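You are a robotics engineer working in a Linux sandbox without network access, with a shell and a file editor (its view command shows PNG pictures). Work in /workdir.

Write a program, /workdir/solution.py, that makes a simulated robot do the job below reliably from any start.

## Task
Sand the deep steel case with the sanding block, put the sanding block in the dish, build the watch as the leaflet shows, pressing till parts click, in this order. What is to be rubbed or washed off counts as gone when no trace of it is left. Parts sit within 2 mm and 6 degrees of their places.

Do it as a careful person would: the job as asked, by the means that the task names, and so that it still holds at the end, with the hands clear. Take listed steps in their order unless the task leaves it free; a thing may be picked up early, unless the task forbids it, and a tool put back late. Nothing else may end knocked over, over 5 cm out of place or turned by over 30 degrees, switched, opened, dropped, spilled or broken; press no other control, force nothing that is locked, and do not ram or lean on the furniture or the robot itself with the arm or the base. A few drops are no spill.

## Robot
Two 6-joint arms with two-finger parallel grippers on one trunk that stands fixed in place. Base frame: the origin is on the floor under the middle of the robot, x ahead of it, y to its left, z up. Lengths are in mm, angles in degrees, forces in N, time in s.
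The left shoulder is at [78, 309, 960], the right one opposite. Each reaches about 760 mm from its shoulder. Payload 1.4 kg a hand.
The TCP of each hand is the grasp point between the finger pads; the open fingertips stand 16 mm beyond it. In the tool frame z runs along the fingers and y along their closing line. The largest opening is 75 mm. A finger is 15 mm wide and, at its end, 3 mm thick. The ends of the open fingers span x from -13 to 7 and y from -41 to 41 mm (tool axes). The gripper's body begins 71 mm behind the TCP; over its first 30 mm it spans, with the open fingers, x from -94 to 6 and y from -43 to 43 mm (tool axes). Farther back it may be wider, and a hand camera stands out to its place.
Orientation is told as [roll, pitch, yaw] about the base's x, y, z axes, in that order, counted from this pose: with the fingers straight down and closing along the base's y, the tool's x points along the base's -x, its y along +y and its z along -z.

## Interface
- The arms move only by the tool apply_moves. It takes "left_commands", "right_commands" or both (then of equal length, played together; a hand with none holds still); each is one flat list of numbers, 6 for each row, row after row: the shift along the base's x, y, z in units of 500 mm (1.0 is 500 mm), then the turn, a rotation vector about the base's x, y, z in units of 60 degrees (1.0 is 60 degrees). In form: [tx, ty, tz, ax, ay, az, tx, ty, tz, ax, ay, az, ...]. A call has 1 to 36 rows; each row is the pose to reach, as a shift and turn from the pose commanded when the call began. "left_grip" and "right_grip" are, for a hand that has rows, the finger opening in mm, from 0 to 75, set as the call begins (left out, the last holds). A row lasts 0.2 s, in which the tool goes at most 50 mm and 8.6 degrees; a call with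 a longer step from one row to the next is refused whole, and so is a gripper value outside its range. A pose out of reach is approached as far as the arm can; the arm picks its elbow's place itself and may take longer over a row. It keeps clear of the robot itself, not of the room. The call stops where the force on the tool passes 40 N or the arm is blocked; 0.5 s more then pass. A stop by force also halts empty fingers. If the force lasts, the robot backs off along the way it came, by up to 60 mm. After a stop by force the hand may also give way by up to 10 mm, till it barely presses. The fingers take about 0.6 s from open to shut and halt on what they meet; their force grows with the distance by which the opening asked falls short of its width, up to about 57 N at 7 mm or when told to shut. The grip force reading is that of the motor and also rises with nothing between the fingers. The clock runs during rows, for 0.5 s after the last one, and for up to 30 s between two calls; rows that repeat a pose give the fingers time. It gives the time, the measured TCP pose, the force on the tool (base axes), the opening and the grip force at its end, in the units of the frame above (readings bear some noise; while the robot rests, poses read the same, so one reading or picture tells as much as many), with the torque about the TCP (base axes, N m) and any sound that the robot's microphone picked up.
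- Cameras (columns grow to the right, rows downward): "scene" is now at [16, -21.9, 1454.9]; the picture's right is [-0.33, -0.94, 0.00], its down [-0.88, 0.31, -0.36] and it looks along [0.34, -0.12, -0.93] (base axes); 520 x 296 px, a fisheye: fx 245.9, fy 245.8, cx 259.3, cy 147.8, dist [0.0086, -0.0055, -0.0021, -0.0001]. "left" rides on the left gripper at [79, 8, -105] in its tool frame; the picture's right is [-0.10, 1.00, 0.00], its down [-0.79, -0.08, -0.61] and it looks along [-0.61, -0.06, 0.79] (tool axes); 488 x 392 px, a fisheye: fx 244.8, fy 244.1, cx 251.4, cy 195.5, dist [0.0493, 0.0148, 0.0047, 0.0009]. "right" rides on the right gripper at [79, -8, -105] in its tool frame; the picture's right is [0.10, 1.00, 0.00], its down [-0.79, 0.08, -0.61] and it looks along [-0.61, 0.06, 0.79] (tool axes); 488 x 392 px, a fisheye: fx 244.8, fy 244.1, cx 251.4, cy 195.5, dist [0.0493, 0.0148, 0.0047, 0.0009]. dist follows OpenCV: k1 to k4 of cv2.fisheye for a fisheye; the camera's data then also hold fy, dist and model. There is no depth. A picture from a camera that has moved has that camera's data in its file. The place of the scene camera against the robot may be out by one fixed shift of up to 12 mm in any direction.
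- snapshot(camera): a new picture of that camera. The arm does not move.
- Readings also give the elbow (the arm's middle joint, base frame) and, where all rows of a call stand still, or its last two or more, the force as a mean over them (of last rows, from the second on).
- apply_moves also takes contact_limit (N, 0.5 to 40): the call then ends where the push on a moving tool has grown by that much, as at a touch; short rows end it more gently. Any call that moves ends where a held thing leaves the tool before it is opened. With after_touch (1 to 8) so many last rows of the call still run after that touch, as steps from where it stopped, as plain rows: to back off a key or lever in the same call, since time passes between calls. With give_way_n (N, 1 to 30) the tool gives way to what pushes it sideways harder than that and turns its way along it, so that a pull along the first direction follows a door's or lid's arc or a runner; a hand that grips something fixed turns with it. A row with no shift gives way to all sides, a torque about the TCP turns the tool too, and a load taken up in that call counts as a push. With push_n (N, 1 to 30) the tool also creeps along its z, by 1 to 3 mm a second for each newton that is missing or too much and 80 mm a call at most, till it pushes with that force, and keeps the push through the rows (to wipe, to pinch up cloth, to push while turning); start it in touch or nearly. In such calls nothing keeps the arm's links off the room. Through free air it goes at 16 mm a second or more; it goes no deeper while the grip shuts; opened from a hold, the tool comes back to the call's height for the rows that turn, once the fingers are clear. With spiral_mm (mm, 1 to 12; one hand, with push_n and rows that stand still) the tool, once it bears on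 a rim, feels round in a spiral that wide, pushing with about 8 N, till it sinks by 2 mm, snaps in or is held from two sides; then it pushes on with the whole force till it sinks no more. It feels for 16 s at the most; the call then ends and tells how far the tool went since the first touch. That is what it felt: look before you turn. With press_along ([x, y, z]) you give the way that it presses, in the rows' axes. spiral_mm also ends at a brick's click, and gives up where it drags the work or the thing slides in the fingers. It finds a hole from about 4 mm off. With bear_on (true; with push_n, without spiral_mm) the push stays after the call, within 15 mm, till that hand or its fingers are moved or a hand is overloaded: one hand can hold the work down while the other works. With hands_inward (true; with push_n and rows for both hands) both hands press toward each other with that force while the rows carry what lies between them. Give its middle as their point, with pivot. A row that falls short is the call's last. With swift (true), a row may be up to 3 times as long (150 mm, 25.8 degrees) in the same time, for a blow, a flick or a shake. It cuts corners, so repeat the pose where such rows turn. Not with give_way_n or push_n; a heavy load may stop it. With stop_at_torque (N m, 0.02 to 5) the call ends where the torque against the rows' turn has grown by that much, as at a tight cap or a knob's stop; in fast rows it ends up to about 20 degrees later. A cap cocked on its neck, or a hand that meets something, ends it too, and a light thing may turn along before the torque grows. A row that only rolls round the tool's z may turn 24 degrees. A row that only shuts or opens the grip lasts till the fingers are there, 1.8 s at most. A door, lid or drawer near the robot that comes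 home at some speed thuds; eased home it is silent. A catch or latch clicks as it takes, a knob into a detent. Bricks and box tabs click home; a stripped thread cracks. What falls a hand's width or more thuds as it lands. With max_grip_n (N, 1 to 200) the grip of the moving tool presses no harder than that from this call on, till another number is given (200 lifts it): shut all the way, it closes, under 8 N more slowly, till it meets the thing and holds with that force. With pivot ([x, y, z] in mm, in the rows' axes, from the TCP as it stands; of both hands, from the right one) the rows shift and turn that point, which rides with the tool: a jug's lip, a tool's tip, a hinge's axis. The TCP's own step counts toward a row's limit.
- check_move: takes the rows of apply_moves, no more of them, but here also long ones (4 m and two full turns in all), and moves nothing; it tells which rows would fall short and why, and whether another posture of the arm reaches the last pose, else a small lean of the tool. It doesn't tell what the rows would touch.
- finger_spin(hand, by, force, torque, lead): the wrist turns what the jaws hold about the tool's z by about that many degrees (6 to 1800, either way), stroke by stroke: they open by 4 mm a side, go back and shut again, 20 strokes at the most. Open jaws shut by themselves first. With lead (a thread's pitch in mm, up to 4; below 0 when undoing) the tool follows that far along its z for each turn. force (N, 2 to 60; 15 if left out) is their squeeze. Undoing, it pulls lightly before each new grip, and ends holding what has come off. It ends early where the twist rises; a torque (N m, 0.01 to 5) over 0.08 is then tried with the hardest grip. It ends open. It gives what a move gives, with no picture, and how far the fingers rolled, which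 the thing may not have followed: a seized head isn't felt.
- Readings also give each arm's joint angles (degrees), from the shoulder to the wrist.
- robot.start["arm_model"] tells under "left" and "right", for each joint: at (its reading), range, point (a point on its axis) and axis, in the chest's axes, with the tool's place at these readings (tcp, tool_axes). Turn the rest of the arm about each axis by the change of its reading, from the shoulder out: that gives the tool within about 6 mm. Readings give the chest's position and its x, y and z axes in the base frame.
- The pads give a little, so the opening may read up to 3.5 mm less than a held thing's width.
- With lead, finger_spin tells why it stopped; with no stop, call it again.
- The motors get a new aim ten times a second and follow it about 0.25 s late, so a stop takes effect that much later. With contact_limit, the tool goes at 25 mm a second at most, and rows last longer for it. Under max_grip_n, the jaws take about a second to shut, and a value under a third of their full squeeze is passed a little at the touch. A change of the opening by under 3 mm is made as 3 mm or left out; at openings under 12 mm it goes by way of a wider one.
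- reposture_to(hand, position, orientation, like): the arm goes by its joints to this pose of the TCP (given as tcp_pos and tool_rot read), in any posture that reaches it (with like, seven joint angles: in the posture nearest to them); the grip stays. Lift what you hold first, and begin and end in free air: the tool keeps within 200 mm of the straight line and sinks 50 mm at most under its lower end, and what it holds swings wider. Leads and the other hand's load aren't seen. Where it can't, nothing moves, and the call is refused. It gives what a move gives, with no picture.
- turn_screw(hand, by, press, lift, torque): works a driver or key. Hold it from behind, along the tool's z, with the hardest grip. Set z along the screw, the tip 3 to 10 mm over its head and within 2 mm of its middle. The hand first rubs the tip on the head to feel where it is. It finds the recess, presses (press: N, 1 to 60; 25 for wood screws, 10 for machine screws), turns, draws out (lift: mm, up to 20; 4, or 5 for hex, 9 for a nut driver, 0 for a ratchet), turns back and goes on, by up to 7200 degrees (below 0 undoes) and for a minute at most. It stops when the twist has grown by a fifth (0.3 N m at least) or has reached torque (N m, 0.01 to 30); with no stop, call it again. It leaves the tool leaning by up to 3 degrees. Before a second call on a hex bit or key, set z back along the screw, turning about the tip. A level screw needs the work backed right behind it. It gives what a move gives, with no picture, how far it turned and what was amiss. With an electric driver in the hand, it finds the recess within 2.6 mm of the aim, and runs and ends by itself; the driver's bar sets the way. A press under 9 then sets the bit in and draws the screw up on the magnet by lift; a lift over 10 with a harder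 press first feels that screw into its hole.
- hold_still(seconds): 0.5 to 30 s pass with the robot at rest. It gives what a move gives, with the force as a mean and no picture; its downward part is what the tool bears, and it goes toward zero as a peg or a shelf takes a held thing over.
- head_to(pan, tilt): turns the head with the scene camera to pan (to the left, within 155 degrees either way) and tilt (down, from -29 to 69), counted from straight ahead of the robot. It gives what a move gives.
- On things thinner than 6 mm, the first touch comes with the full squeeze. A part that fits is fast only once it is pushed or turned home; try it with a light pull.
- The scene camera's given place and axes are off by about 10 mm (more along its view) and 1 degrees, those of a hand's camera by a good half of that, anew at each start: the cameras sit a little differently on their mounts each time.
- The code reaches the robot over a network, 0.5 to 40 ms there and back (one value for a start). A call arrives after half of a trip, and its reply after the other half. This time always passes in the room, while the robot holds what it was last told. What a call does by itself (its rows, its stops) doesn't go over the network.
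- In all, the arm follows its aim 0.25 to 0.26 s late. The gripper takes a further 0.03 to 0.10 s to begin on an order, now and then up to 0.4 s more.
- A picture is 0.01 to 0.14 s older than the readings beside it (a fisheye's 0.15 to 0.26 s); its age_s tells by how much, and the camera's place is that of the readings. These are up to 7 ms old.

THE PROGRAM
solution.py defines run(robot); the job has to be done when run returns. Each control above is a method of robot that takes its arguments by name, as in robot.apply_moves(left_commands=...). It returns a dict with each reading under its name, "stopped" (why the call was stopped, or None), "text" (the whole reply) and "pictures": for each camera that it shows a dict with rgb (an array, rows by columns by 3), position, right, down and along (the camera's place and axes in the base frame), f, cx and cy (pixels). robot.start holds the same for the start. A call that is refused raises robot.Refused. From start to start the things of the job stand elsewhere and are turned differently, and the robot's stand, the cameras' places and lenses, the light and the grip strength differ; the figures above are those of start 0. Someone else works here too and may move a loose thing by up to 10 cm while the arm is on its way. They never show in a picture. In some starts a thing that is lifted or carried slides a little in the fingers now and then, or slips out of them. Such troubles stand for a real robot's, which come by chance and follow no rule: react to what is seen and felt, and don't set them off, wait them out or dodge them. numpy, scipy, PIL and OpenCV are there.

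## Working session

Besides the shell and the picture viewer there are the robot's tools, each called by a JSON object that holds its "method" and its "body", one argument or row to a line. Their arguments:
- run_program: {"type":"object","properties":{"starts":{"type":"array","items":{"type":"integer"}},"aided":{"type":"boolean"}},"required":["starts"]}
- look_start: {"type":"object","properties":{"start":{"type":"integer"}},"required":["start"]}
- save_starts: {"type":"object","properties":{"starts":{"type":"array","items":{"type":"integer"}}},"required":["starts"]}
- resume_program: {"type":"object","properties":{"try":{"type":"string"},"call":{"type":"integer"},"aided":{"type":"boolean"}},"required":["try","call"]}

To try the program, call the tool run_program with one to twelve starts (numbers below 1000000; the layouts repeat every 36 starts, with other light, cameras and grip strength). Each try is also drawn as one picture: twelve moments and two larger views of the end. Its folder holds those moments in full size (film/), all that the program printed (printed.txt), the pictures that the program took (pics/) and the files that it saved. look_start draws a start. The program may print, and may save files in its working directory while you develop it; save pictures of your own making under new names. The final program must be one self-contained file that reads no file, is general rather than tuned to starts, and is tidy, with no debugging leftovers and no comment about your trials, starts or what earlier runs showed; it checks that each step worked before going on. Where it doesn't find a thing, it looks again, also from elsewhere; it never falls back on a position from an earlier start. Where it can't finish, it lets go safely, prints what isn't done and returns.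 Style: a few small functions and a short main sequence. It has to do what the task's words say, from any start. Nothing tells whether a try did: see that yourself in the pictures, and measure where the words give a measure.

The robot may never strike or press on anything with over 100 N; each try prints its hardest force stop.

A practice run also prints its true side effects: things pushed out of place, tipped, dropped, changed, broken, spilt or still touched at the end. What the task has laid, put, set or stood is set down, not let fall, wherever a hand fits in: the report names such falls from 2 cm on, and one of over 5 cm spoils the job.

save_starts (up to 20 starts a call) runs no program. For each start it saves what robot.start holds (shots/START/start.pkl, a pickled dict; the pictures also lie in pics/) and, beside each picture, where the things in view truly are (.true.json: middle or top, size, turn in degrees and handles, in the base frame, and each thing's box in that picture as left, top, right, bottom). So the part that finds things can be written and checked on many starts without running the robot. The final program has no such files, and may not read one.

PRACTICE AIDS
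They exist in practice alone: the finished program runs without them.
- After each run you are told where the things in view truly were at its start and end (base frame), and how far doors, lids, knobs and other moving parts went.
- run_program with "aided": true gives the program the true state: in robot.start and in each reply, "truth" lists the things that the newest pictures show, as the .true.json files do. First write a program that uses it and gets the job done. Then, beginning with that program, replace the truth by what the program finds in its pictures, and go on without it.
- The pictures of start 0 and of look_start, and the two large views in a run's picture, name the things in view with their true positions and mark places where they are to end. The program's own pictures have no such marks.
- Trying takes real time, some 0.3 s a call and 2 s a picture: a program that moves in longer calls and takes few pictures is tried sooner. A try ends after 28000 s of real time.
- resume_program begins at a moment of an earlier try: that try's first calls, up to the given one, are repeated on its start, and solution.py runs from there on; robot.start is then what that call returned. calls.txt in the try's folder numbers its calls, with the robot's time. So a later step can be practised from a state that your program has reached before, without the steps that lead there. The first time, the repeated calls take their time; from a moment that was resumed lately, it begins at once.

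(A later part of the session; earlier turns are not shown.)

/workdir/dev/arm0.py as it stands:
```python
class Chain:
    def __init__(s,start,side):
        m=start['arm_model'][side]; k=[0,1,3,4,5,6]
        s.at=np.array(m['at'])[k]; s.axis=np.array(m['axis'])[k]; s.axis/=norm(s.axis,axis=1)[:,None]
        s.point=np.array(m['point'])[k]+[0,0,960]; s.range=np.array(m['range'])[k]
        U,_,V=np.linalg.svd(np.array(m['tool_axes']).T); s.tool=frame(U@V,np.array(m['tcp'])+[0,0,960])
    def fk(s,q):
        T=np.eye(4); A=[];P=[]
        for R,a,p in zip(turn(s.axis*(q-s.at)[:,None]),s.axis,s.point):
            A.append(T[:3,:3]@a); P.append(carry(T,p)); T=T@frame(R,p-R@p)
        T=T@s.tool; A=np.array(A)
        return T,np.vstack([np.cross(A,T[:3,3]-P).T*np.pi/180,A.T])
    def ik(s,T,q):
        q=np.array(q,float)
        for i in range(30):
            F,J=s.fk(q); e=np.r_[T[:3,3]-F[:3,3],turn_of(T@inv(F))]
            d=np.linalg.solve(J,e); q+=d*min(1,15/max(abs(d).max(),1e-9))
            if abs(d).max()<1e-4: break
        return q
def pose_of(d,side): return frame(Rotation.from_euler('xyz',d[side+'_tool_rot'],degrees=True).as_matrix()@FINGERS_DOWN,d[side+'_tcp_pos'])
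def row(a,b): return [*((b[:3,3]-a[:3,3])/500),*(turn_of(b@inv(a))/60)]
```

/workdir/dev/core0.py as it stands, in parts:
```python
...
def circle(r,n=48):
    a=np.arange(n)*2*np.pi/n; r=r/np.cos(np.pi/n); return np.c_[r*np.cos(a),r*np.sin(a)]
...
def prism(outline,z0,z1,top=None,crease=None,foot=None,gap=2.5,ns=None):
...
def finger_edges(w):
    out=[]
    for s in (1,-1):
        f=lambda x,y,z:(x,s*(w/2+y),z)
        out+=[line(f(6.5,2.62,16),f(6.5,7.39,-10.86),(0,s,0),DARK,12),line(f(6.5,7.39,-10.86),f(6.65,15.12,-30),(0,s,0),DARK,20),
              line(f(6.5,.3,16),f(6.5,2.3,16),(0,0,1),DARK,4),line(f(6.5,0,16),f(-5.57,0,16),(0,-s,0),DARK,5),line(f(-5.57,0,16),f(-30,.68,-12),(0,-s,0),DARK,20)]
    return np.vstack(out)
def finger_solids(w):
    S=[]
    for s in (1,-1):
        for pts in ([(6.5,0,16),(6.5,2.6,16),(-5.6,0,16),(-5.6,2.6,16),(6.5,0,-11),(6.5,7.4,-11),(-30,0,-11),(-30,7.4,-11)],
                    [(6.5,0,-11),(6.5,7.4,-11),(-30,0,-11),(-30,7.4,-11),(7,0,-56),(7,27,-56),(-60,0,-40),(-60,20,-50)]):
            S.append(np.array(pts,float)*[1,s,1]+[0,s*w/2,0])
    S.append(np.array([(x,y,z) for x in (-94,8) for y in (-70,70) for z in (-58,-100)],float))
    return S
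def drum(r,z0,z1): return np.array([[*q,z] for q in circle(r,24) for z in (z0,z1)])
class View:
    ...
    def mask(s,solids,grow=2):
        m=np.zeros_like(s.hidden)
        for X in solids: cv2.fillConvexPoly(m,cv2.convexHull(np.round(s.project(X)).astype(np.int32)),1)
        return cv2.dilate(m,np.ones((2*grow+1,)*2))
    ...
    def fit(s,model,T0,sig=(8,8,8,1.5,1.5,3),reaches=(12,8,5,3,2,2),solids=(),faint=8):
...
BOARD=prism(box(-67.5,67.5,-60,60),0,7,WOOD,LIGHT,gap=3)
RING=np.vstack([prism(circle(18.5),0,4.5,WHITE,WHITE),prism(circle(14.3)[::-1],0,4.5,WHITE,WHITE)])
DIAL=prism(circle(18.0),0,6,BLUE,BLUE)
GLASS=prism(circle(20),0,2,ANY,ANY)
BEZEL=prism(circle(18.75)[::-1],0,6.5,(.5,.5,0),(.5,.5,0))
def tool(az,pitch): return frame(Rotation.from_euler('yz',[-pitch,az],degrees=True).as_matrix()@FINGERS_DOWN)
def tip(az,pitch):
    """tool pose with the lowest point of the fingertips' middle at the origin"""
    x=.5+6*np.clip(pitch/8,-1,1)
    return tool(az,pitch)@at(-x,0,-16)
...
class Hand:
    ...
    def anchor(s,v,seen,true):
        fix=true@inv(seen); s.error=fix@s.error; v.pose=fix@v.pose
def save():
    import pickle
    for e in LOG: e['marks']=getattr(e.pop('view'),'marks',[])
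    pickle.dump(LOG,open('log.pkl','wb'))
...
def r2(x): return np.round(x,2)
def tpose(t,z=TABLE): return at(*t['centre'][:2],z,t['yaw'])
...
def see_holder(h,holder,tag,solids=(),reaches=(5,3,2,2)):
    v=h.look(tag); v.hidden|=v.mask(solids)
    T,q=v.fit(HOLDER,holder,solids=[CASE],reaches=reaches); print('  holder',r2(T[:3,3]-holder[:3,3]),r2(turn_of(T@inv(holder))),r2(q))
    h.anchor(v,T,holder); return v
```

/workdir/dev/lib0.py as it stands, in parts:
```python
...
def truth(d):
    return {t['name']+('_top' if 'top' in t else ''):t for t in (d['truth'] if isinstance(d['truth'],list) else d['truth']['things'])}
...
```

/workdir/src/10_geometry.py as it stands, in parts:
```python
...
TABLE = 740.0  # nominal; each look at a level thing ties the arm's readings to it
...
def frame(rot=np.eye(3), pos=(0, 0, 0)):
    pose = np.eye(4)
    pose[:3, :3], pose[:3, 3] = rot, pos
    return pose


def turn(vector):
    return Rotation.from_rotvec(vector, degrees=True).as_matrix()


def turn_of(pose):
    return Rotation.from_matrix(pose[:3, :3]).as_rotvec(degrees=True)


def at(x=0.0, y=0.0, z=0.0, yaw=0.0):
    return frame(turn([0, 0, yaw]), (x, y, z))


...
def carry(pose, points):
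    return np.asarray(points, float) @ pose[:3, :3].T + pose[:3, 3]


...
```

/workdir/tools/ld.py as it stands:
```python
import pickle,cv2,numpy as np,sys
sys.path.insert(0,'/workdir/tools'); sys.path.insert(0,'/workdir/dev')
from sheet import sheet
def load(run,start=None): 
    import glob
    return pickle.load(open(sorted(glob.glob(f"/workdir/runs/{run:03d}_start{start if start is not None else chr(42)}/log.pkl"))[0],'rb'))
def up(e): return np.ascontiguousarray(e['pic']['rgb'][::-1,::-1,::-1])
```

View /workdir/start0/pics/000_scene.png

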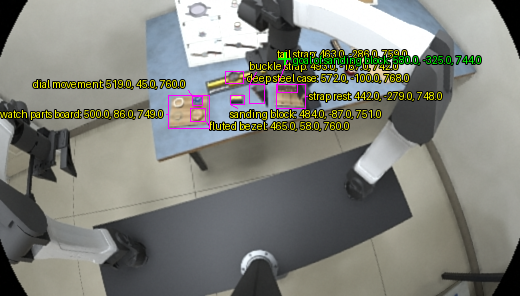

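```bash
cd /workdir; python tools/show.py 4 3 1.3 n- 8 12 16 26 30 33 44 48 52; ls runs/003_start1 runs/003_start1/pics | head -60; cat shots/24/pics/000_scene.true.json | head -c 3000
```

```text
runs/003_start1:
calls.txt
film
film.png
pics
printed.txt
solution.py

runs/003_start1/pics:
000_left.json
000_left.png
000_right.json
000_right.png
000_scene.json
000_scene.png
003_right.json
003_right.png
006_right.json
006_right.png
008_right.json
008_right.png
010_right.json
010_right.png
012_right.json
012_right.png
015_right.json
015_right.png
017_right.json
017_right.png
019_right.json
019_right.png
021_right.json
021_right.png
025_right.json
025_right.png
027_right.json
027_right.png
029_right.json
029_right.png
031_right.json
031_right.png
034_right.json
034_right.png
036_right.json
036_right.png
038_right.json
038_right.png
043_left.json
043_left.png
{"time_s": 0.0, "things": [{"name": "sanding block", "centre": [349.0, 115.0, 751.0], "size": [44.0, 25.0, 22.0], "yaw": -127.0, "tilt": 0, "foot_top_z": [740.0, 762.0], "box": [227, 118, 242, 134]}, {"name": "deep steel case", "centre": [472.0, 100.0, 768.0], "size": [59.0, 49.0, 12.0], "yaw": -90.0, "tilt": 0, "foot_top_z": [762.0, 773.0], "box": [235, 85, 253, 98]}, {"name": "dish", "top": [480.0, -125.0, 744.0], "size": [84.0, 74.0], "yaw": -90.0}, {"name": "movement ring", "centre": [416.0, 302.0, 759.0], "size": [37.0, 37.0, 4.0], "yaw": -120.0, "tilt": 0, "foot_top_z": [757.0, 762.0]}, {"name": "dial movement", "centre": [381.0, 241.0, 760.0], "size": [37.0, 37.0, 7.0], "yaw": 170.0, "tilt": 0, "foot_top_z": [757.0, 764.0], "box": [192, 107, 203, 117]}, {"name": "domed watch glass", "centre": [367.0, 330.0, 759.0], "size": [40.0, 40.0, 5.0], "yaw": -120.0, "tilt": 0, "foot_top_z": [757.0, 762.0]}, {"name": "fluted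 bezel", "centre": [332.0, 269.0, 760.0], "size": [46.0, 46.0, 7.0], "yaw": -120.0, "tilt": 0, "foot_top_z": [757.0, 764.0], "box": [180, 119, 195, 131]}, {"name": "buckle strap", "centre": [321.0, -181.0, 742.0], "size": [85.0, 24.0, 4.0], "yaw": 14.0, "tilt": 0, "foot_top_z": [740.0, 744.0], "box": [319, 131, 333, 157]}, {"name": "tail strap", "centre": [347.0, -25.0, 759.0], "size": [114.0, 21.0, 4.0], "yaw": -92.0, "tilt": 0, "foot_top_z": [757.0, 761.0], "box": [261, 123, 293, 135]}, {"name": "strap rest", "centre": [325.0, -25.0, 748.0], "size": [120.0, 90.0, 17.0], "yaw": -92.0, "tilt": 0, "foot_top_z": [740.0, 757.0], "box": [257, 122, 297, 154]}, {"name": "watch parts board", "centre": [374.0, 285.0, 749.0], "size": [135.0, 120.0, 19.0], "yaw": -120.0, "tilt": 0, "foot_top_z": [740.0, 759.0], "box": [162, 93, 212, 140]}, {"name": "dish", "centre": [480.0, -125.0, 747.0], "size": [90.0, 80.0, 14.0], "yaw": -90.0, "tilt": 0, "foot_top_z": [740.0, 754.0], "box": [297, 89, 324, 111]}, {"name": "watch leaflet", "centre": [655.0, 77.0, 873.0], "size": [420.0, 193.0, 265.0], "yaw": -94.0, "tilt": 0, "foot_top_z": [740.0, 1005.0], "box": [192, -11, 318, 78]}, {"name": "red tin", "centre": [390.0, -345.0, 752.0], "size": [51.0, 51.0, 24.0], "yaw": -80.0, "tilt": 0, "foot_top_z": [740.0, 764.0], "box": [364, 121, 379, 137]}]}
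```

View /workdir/v/a.png

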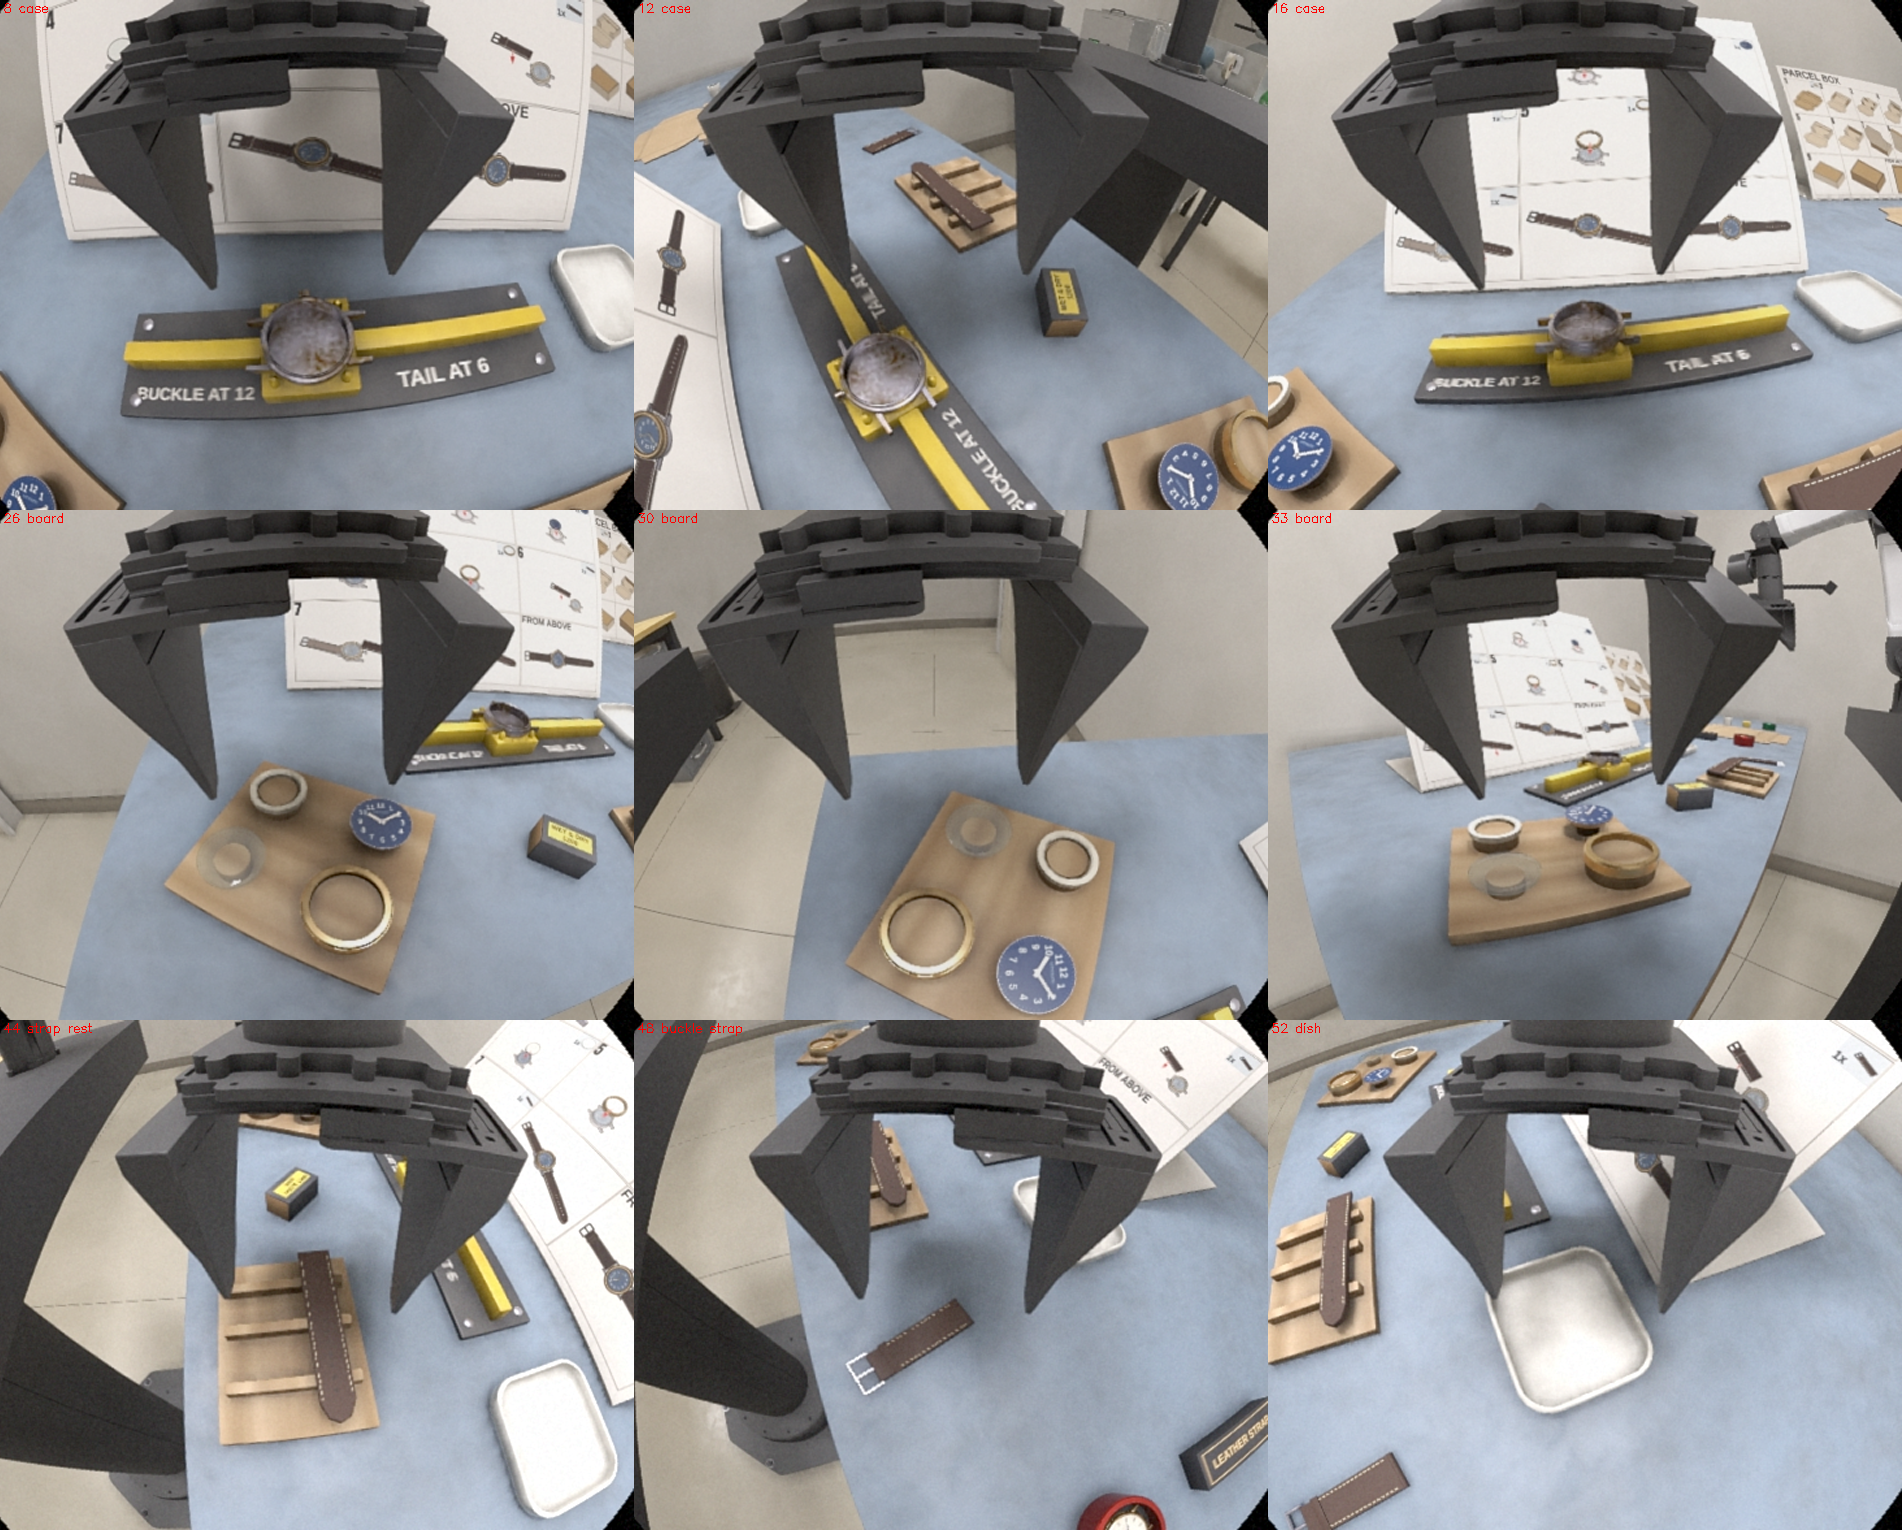

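```bash
cd /workdir; cat > dev/core2.py <<'EOF'
import builtins
_out=open('log.txt','w')
def say(*a): builtins.print(*a,file=_out,flush=True)
print=say
STIFF=np.array([80,80,80,10,10,10.])
def between(a,b,step,turn_step=7):
    d,w=b[:3,3]-a[:3,3],turn_of(b@inv(a)); n=int(max(1,np.ceil(norm(d)/step),np.ceil(norm(w)/turn_step)))
    return [frame(turn(w*k/n)@a[:3,:3],a[:3,3]+d*k/n) for k in range(1,n+1)]
class Arm:
    def __init__(s,robot,side):
        s.robot=robot; s.side=side; s.error=np.eye(4); s.chain=Chain(robot.start,side); s.note(robot.start); s.aim=s.read
        pic=robot.start['pictures'][side]
        A=np.array([pic['right'],pic['down'],pic['along']]).T; U,_,V=np.linalg.svd(A)
        m=inv(s.read)@frame(U@V,pic['position']); v=View(pic,m)
        T,q=max((v.fit(finger_edges(s.width),at(*o),(4,4,4,.5,.5,.5),(16,12,8,5,3,2)) for o in [(0,0,0),*(6*np.eye(3)),*(-6*np.eye(3))]),key=lambda r:r[1])
        s.mount=inv(T)@m; say(side,'mount',r2(T[:3,3]),r2(turn_of(T)),r2(q))
    def note(s,d):
        s.reply=d; s.read=pose_of(d,s.side); s.width=d[s.side+'_grip_width']; s.force=np.array(d[s.side+'_wrist_force'])
        s.q=s.chain.ik(s.read,np.array(d[s.side+'_joint angles'])[[0,1,3,4,5,6]])
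    @property
    def pose(s): return s.error@s.read
    def play(s,aims,grip=None,tell='',**kw):
        for i in range(0,len(aims),36):
            part=aims[i:i+36]
            if grip is not None: kw[s.side+'_grip']=grip
            d=s.robot.apply_moves(**{s.side+'_commands':[float(x) for a in part for x in row(s.aim,a)]},**kw); s.note(d)
            extra=[l for l in d['text'].split('\n') if not l.startswith(('left_','right_','chest','head','clock','left joints','right joints','stops so far')) and 'joints allow' not in l]
            if extra or tell: say('  ',tell,d['clock'],'F',s.force,'w',s.width,d[s.side+'_grasp_force'],extra)
            if d['stopped'] or 'out of reach' in d['text']: s.aim=s.read; return False
            s.aim=part[-1]
        return True
    def joints(s,T): return s.chain.ik(inv(s.error)@T,s.q)
    def loaded(s,T,F=(0,0,0),point=(0,0,16)):
        q=s.joints(T); P,J=s.chain.fk(q); F=np.array(F,float)
        return s.chain.fk(q+np.degrees((np.degrees(J[:3].T@F)+J[3:].T@np.cross(P[:3,:3]@point,F))/1000/STIFF))[0]
    def move(s,T,grip=None,step=35,hold=1,**kw):
        G=inv(s.error)@T; return s.play(between(s.aim,G,step)+[G]*hold,grip,**kw)
    def push(s,T,F,point=(0,0,16),step=6,hold=2,**kw):
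        G=s.loaded(T,F,point); return s.play(between(s.aim,G,step,step/3)+[G]*hold,**kw)
    def fine(s,T,tol=.5,tries=3,amp=1.,verbose=True):
        sc=np.array([.4,.4,.4,-.8,.8,1])*amp
        for i in range(tries):
            q=s.joints(T)
            s.play(between(s.aim,inv(s.error)@T,15)+[s.chain.fk(q+sc*(1-k/15)*(1,1,-1,-1)[k%4])[0] for k in range(16)])
            e=s.pose[:3,3]-T[:3,3]
            if verbose: say('   fine',r2(e),r2(turn_of(s.pose@inv(T))))
            s.aim=frame(turn(.7*turn_of(s.read@inv(s.aim)))@s.aim[:3,:3],.3*s.aim[:3,3]+.7*s.read[:3,3])
            if norm(e)<tol: break
    def grip(s,w,rows=4,**kw): return s.play([s.aim]*rows,w,**kw)
    look=Hand.look; anchor=Hand.anchor
def tr(h,*names):
    for n in names:
        t=h.truth.get(n); say('    truth',n,t and (t['centre'],t['yaw'],t['tilt'],t['foot_top_z']))
def variant(robot): return {7.2:0,26.5:1,24.6:2,12.6:3}[robot.start['head pan, tilt'][0]]
def run(robot):
    try: go(robot)
    finally: save()
EOF
cat > dev/e11.py <<'EOF'
CASEM=prism(circle(22),24,30,(-.4,-.4,1),None,(-.4,-.4,1))
PARTS=[('movement ring',RING,(-35,28),37,4.5,2.2,27),('dial movement',DIAL,(35,28),37,6,1.8,20),('domed watch glass',GLASS,(-35,-28),40,3,2.2,10),('fluted bezel',BEZEL,(35,-28),46,7,4,39)]
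def go(robot):
    var=variant(robot); L=Arm(robot,'left'); T={t['name']:t for t in robot.start['truth'] if 'centre' in t}
    R=Arm(robot,'right'); R.move(at(300,-350,960)@tip(0,0))
    holder=at(*T['deep steel case']['centre'][:2],TABLE); board=tpose(T['watch parts board']); P=8
    for k,(name,model,xy,dia,h,depth,press) in enumerate(PARTS):
        say('=====',name)
        az0=-60 if k==1 else -20; az1=az0+(100 if k==1 else 0)
        part=at(*carry(board,[*xy,17]),0)
        L.move(at(0,0,max(0,TABLE+80-L.pose[2,3]))@L.pose); L.move(part@at(0,0,50)@tip(az0,P),grip=dia+10)
        if k: L.error=e_board
        v=L.look('b0'); B,q=v.fit(BOARD,board,reaches=(24,16,10,6,3,2,2)); L.anchor(v,B,board); say('board',r2(B[:3,3]-board[:3,3]),r2(q))
        L.move(part@at(0,0,h+10)@tip(az0,P))
        v=L.look('b1'); B,q=v.fit(BOARD,board,reaches=(5,3,2,2)); L.anchor(v,B,board); say('board',r2(B[:3,3]-board[:3,3]),r2(q)); e_board=L.error
        Q,q=v.fit(model,part,sig=(2,2,.1,.1,.1,.1),reaches=(3,2,2)); say('part',r2(Q[:3,3]-part[:3,3]),r2(q))
        G=part@at(0,0,h-depth)@tool(az0,P)@at(-1.5,0,-16)
        L.fine(G,tol=.6)
        L.look('open'); L.grip(0,8,max_grip_n=15,tell='grip'); held=inv(L.pose)@part; L.look('shut'); tr(L,name)
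        L.move(at(0,0,12)@L.pose,step=4); L.move(at(0,0,40)@L.pose); L.look('lift'); tr(L,name)
        A=holder@at(0,0,33.5,az1-az0); 
        if k: L.error=e_case
        L.move(at(0,0,25)@A@inv(held))
        sol=lambda:[carry(L.pose@held,drum(dia/2+1,0,h+1))]
        v=see_holder(L,holder,'h0',solids=sol(),reaches=(24,16,10,6,3,2,2))
        L.move(at(0,0,8)@A@inv(held))
        v=see_holder(L,holder,'h1',solids=sol()); e_case=L.error
        C,q=v.fit(CASEM,holder,sig=(1.5,1.5,.1,.1,.1,.1),reaches=(3,2,2)); say('case',r2(C[:3,3]-holder[:3,3]),r2(q))
        v.hidden=v.mask([carry(L.pose,S) for S in finger_solids(L.width)])
        Q,q=v.fit(model,L.pose@held,sig=(1.5,1.5,.7,3,3,.1),reaches=(3,2,2)); say('in hand',r2(Q[:3,3]-(L.pose@held)[:3,3]),r2(turn_of(Q@inv(L.pose@held))),r2(q)); tr(L,name,'deep steel case')
        off=np.array([(0,0),(-1.2,0),(0,1.2),(1.8,-1.8)][var]); A=at(*off)@A
        L.fine(at(0,0,3.5)@A@inv(held),tol=.6,amp=.8)
        rel=lambda:r2((L.pose@held)[:3,3]-holder[:3,3])
        L.move(at(0,0,-6)@A@inv(held),step=1.5,hold=2,tell='lower'); say('at',rel()); L.look('low'); tr(L,name,'deep steel case')
        L.grip(dia+8,5,tell='open'); L.look('free'); tr(L,name,'deep steel case')
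        L.move(at(0,0,25)@L.pose,step=8); L.grip(press); L.look('above'); tr(L,name,'deep steel case')
        if k==1: az1=-20
        S=holder@at(0,0,40)@tool(az1,P)@at(-4,0,-16)
        L.move(at(0,0,10)@S); see_holder(L,holder,'h2'); L.fine(at(0,0,3)@S,tries=1)
        L.move(at(0,0,-15)@S,step=2,hold=2,tell='touch'); z=lambda:r2(carry(L.pose,[4,0,16])-holder[:3,3]); say('tip',z()); L.look('touch'); tr(L,name,'deep steel case')
        S=L.pose
        for F in (5,10,16,23,30,36):
            ok=L.push(S,(0,0,-F),(4,0,16),tell=f'push {F}'); say('tip',z())
            if not ok or 'click' in L.reply['text']: break
        L.look('pressed'); tr(L,name,'deep steel case')
        L.push(S,(0,0,0),step=12); L.move(at(0,0,30)@L.pose,step=10); L.look('after'); tr(L,name,'deep steel case')
EOF
cat src/10_geometry.py dev/core0.py dev/arm0.py dev/core2.py dev/e11.py > solution.py; python -c "import ast;ast.parse(open('solution.py').read())"
```

```text
(no output)
```

{"method": "run_program", "body": {
  "starts": [24,60,96,132],
  "aided": true
}}

```text
start 24: the program ran to its end; ended at 260 s after 171 calls; force stops 0; side effects: none; picture: runs/014_start24/film.png
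truly, at the start (base frame, mm): sanding block middle [349.0, 115.0, 751.0], turned -127.0 degrees; deep steel case middle [472.0, 100.0, 768.0], turned -90.0 degrees; dish top [480.0, -125.0, 744.0], turned -90.0 degrees; movement ring middle [416.0, 302.0, 759.0], turned -120.0 degrees; dial movement middle [381.0, 241.0, 760.0], turned 170.0 degrees; domed watch glass middle [367.0, 330.0, 759.0], turned -120.0 degrees; fluted bezel middle [332.0, 269.0, 760.0], turned -120.0 degrees; buckle strap middle [321.0, -181.0, 742.0], turned 14.0 degrees; tail strap middle [347.0, -25.0, 759.0], turned -92.0 degrees; strap rest middle [325.0, -25.0, 748.0], turned -92.0 degrees; watch parts board middle [374.0, 285.0, 749.0], turned -120.0 degrees; dish middle [480.0, -125.0, 747.0], turned -90.0 degrees; watch leaflet middle [655.0, 77.0, 873.0], turned -94.0 degrees; red tin middle [390.0, -345.0, 752.0], turned -80.0 degrees
truly, at the end (base frame, mm): sanding block middle [349.0, 115.0, 751.0], turned -127.0 degrees; deep steel case middle [472.0, 99.0, 768.0], turned -90.0 degrees; dish top [480.0, -125.0, 744.0], turned -90.0 degrees; dial movement middle [471.0, 99.0, 768.0], turned -90.0 degrees; domed watch glass middle [470.0, 99.0, 774.0], turned -119.0 degrees; fluted bezel middle [470.0, 99.0, 775.0], turned -120.0 degrees; buckle strap middle [321.0, -181.0, 742.0], turned 14.0 degrees; tail strap middle [347.0, -25.0, 759.0], turned -92.0 degrees; watch leaflet middle [655.0, 77.0, 873.0], turned -94.0 degrees; strap rest middle [325.0, -25.0, 748.0], turned -92.0 degrees; watch parts board middle [374.0, 286.0, 749.0], turned -120.0 degrees; dish middle [480.0, -125.0, 747.0], turned -90.0 degrees; red tin middle [390.0, -345.0, 752.0], turned -80.0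 degrees; parcel box left front ear middle [369.0, -442.0, 741.0], turned to -0.0 degrees (shut 90.0, open 0.0); parcel box left side middle [461.0, -442.0, 741.0], turned to 0.0 degrees (shut 90.0, open 0.0); strap carton middle [510.0, -350.0, 749.0], turned -6.0 degrees
truly, parts that move: parcel box left front ear turns from 90 (shut) to 0 (open) degrees: -0 at the start, -0 to -0 on the way, -0 at the end; parcel box left side turns from 90 (shut) to 0 (open) degrees: 0 at the start, 0 to 0 on the way, 0 at the end; parcel box inner wall turns from 90 (shut) to 0 (open) degrees: 0 at the start, 0 to 0 on the way, 0 at the end; parcel box wall top turns from 90 (shut) to 0 (open) degrees: -0 at the start, -0 to -0 on the way, -0 at the end

start 60: the program ran to its end; ended at 250 s after 169 calls; force stops 0; side effects: none; picture: runs/014_start60/film.png
truly, at the start (base frame, mm): sanding block middle [349.0, 115.0, 751.0], turned -127.0 degrees; deep steel case middle [472.0, 100.0, 768.0], turned -90.0 degrees; dish top [480.0, -125.0, 744.0], turned -90.0 degrees; movement ring middle [416.0, 302.0, 759.0], turned -120.0 degrees; dial movement middle [381.0, 241.0, 760.0], turned 170.0 degrees; domed watch glass middle [367.0, 330.0, 759.0], turned -120.0 degrees; fluted bezel middle [332.0, 269.0, 760.0], turned -120.0 degrees; buckle strap middle [321.0, -181.0, 742.0], turned 14.0 degrees; tail strap middle [347.0, -25.0, 759.0], turned -92.0 degrees; strap rest middle [325.0, -25.0, 748.0], turned -92.0 degrees; watch parts board middle [374.0, 285.0, 749.0], turned -120.0 degrees; dish middle [480.0, -125.0, 747.0], turned -90.0 degrees; red tin middle [390.0, -345.0, 752.0], turned -80.0 degrees; watch leaflet middle [655.0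, 77.0, 873.0], turned -94.0 degrees; strap carton middle [510.0, -350.0, 749.0], turned -6.0 degrees; parcel box left front ear middle [369.0, -442.0, 741.0], turned to -0.0 degrees (shut 90.0, open 0.0)
truly, at the end (base frame, mm): sanding block middle [349.0, 115.0, 751.0], turned -127.0 degrees; deep steel case middle [472.0, 99.0, 768.0], turned -89.0 degrees; dish top [480.0, -125.0, 744.0], turned -90.0 degrees; dial movement middle [469.0, 99.0, 768.0], turned -89.0 degrees; domed watch glass middle [470.0, 99.0, 774.0], turned -121.0 degrees; fluted bezel middle [470.0, 99.0, 775.0], turned -119.0 degrees; buckle strap middle [321.0, -181.0, 742.0], turned 14.0 degrees; tail strap middle [347.0, -25.0, 759.0], turned -92.0 degrees; watch leaflet middle [655.0, 77.0, 873.0], turned -94.0 degrees; strap rest middle [325.0, -25.0, 748.0], turned -92.0 degrees; watch parts board middle [374.0, 285.0, 749.0], turned -120.0 degrees; dish middle [480.0, -125.0, 747.0], turned -90.0 degrees; red tin middle [390.0, -345.0, 752.0], turned -80.0 degrees; parcel box left front ear middle [369.0, -442.0, 741.0], turned to -0.0 degrees (shut 90.0, open 0.0); parcel box left side middle [461.0, -442.0, 741.0], turned to 0.0 degrees (shut 90.0, open 0.0); strap carton middle [510.0, -350.0, 749.0], turned -6.0 degrees
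truly, parts that move: parcel box left front ear turns from 90 (shut) to 0 (open) degrees: -0 at the start, -0 to -0 on the way, -0 at the end; parcel box left side turns from 90 (shut) to 0 (open) degrees: 0 at the start, 0 to 0 on the way, 0 at the end; parcel box inner wall turns from 90 (shut) to 0 (open) degrees: 0 at the start, 0 to 0 on the way, 0 at the end; parcel box wall top turns from 90 (shut) to 0 (open) degrees: -0 at the start, -0 to -0 on the way, -0 at the end

start 96: the program ran to its end; ended at 265 s after 171 calls; force stops 0; side effects: none; picture: runs/014_start96/film.png
truly, at the start (base frame, mm): sanding block middle [349.0, 115.0, 751.0], turned -127.0 degrees; deep steel case middle [472.0, 100.0, 768.0], turned -90.0 degrees; dish top [480.0, -125.0, 744.0], turned -90.0 degrees; movement ring middle [416.0, 302.0, 759.0], turned -120.0 degrees; dial movement middle [381.0, 241.0, 760.0], turned 170.0 degrees; domed watch glass middle [367.0, 330.0, 759.0], turned -120.0 degrees; fluted bezel middle [332.0, 269.0, 760.0], turned -120.0 degrees; buckle strap middle [321.0, -181.0, 742.0], turned 14.0 degrees; tail strap middle [347.0, -25.0, 759.0], turned -92.0 degrees; strap rest middle [325.0, -25.0, 748.0], turned -92.0 degrees; watch parts board middle [374.0, 285.0, 749.0], turned -120.0 degrees; dish middle [480.0, -125.0, 747.0], turned -90.0 degrees; red tin middle [390.0, -345.0, 752.0], turned -80.0 degrees; watch leaflet middle [655.0, 77.0, 873.0], turned -94.0 degrees; strap carton middle [510.0, -350.0, 749.0], turned -6.0 degrees; parcel box left front ear middle [368.0, -442.0, 741.0], turned to -0.0 degrees (shut 90.0, open 0.0)
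truly, at the end (base frame, mm): sanding block middle [349.0, 115.0, 751.0], turned -127.0 degrees; deep steel case middle [472.0, 101.0, 768.0], turned -92.0 degrees; dish top [480.0, -125.0, 744.0], turned -90.0 degrees; dial movement middle [470.0, 101.0, 768.0], turned -105.0 degrees; domed watch glass middle [470.0, 101.0, 774.0], turned -121.0 degrees; fluted bezel middle [470.0, 101.0, 775.0], turned -119.0 degrees; buckle strap middle [321.0, -181.0, 742.0], turned 14.0 degrees; tail strap middle [347.0, -25.0, 759.0], turned -92.0 degrees; watch leaflet middle [655.0, 77.0, 873.0], turned -94.0 degrees; strap rest middle [325.0, -25.0, 748.0], turned -92.0 degrees; watch parts board middle [374.0, 285.0, 749.0], turned -120.0 degrees; dish middle [480.0, -125.0, 747.0], turned -90.0 degrees; red tin middle [390.0, -345.0, 752.0], turned -80.0 degrees; parcel box left front ear middle [368.0, -442.0, 741.0], turned to -0.0 degrees (shut 90.0, open 0.0); parcel box left side middle [461.0, -442.0, 741.0], turned to 0.0 degrees (shut 90.0, open 0.0); strap carton middle [510.0, -350.0, 749.0], turned -6.0 degrees
truly, parts that move: parcel box left front ear turns from 90 (shut) to 0 (open) degrees: -0 at the start, -0 to -0 on the way, -0 at the end; parcel box left side turns from 90 (shut) to 0 (open) degrees: 0 at the start, 0 to 0 on the way, 0 at the end; parcel box inner wall turns from 90 (shut) to 0 (open) degrees: 0 at the start, 0 to 0 on the way, 0 at the end; parcel box wall top turns from 90 (shut) to 0 (open) degrees: -0 at the start, -0 to -0 on the way, -0 at the end

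start 132: the program ran to its end; ended at 266 s after 172 calls; force stops 0; side effects: none; picture: runs/014_start132/film.png
truly, at the start (base frame, mm): sanding block middle [349.0, 115.0, 751.0], turned -127.0 degrees; deep steel case middle [472.0, 100.0, 768.0], turned -90.0 degrees; dish top [480.0, -125.0, 744.0], turned -90.0 degrees; movement ring middle [416.0, 302.0, 759.0], turned -120.0 degrees; dial movement middle [381.0, 241.0, 760.0], turned 170.0 degrees; domed watch glass middle [367.0, 330.0, 759.0], turned -120.0 degrees; fluted bezel middle [332.0, 269.0, 760.0], turned -120.0 degrees; buckle strap middle [321.0, -181.0, 742.0], turned 14.0 degrees; tail strap middle [347.0, -25.0, 759.0], turned -92.0 degrees; strap rest middle [325.0, -25.0, 748.0], turned -92.0 degrees; watch parts board middle [374.0, 285.0, 749.0], turned -120.0 degrees; dish middle [480.0, -125.0, 747.0], turned -90.0 degrees; red tin middle [390.0, -345.0, 752.0], turned -80.0 degrees; watch leaflet middle [655.0, 77.0, 873.0], turned -94.0 degrees; strap carton middle [510.0, -350.0, 749.0], turned -6.0 degrees
truly, at the end (base frame, mm): sanding block middle [349.0, 115.0, 751.0], turned -127.0 degrees; deep steel case middle [472.0, 100.0, 768.0], turned -88.0 degrees; dish top [480.0, -125.0, 744.0], turned -90.0 degrees; dial movement middle [469.0, 100.0, 768.0], turned -87.0 degrees; domed watch glass middle [470.0, 100.0, 776.0], turned -117.0 degrees; fluted bezel middle [472.0, 96.0, 778.0], turned -115.0 degrees; buckle strap middle [321.0, -181.0, 742.0], turned 14.0 degrees; tail strap middle [347.0, -25.0, 759.0], turned -92.0 degrees; watch leaflet middle [655.0, 77.0, 873.0], turned -94.0 degrees; strap rest middle [325.0, -25.0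, 748.0], turned -92.0 degrees; watch parts board middle [374.0, 285.0, 749.0], turned -120.0 degrees; dish middle [480.0, -125.0, 747.0], turned -90.0 degrees; red tin middle [390.0, -345.0, 752.0], turned -80.0 degrees; parcel box left front ear middle [369.0, -442.0, 741.0], turned to -0.0 degrees (shut 90.0, open 0.0); parcel box left side middle [461.0, -442.0, 741.0], turned to 0.0 degrees (shut 90.0, open 0.0); strap carton middle [510.0, -350.0, 749.0], turned -6.0 degrees
truly, parts that move: parcel box left front ear turns from 90 (shut) to 0 (open) degrees: -0 at the start, -0 to -0 on the way, -0 at the end; parcel box left side turns from 90 (shut) to 0 (open) degrees: 0 at the start, 0 to 0 on the way, 0 at the end; parcel box inner wall turns from 90 (shut) to 0 (open) degrees: 0 at the start, 0 to 0 on the way, 0 at the end; parcel box wall top turns from 90 (shut) to 0 (open) degrees: -0 at the start, -0 to -0 on the way, -0 at the end
```

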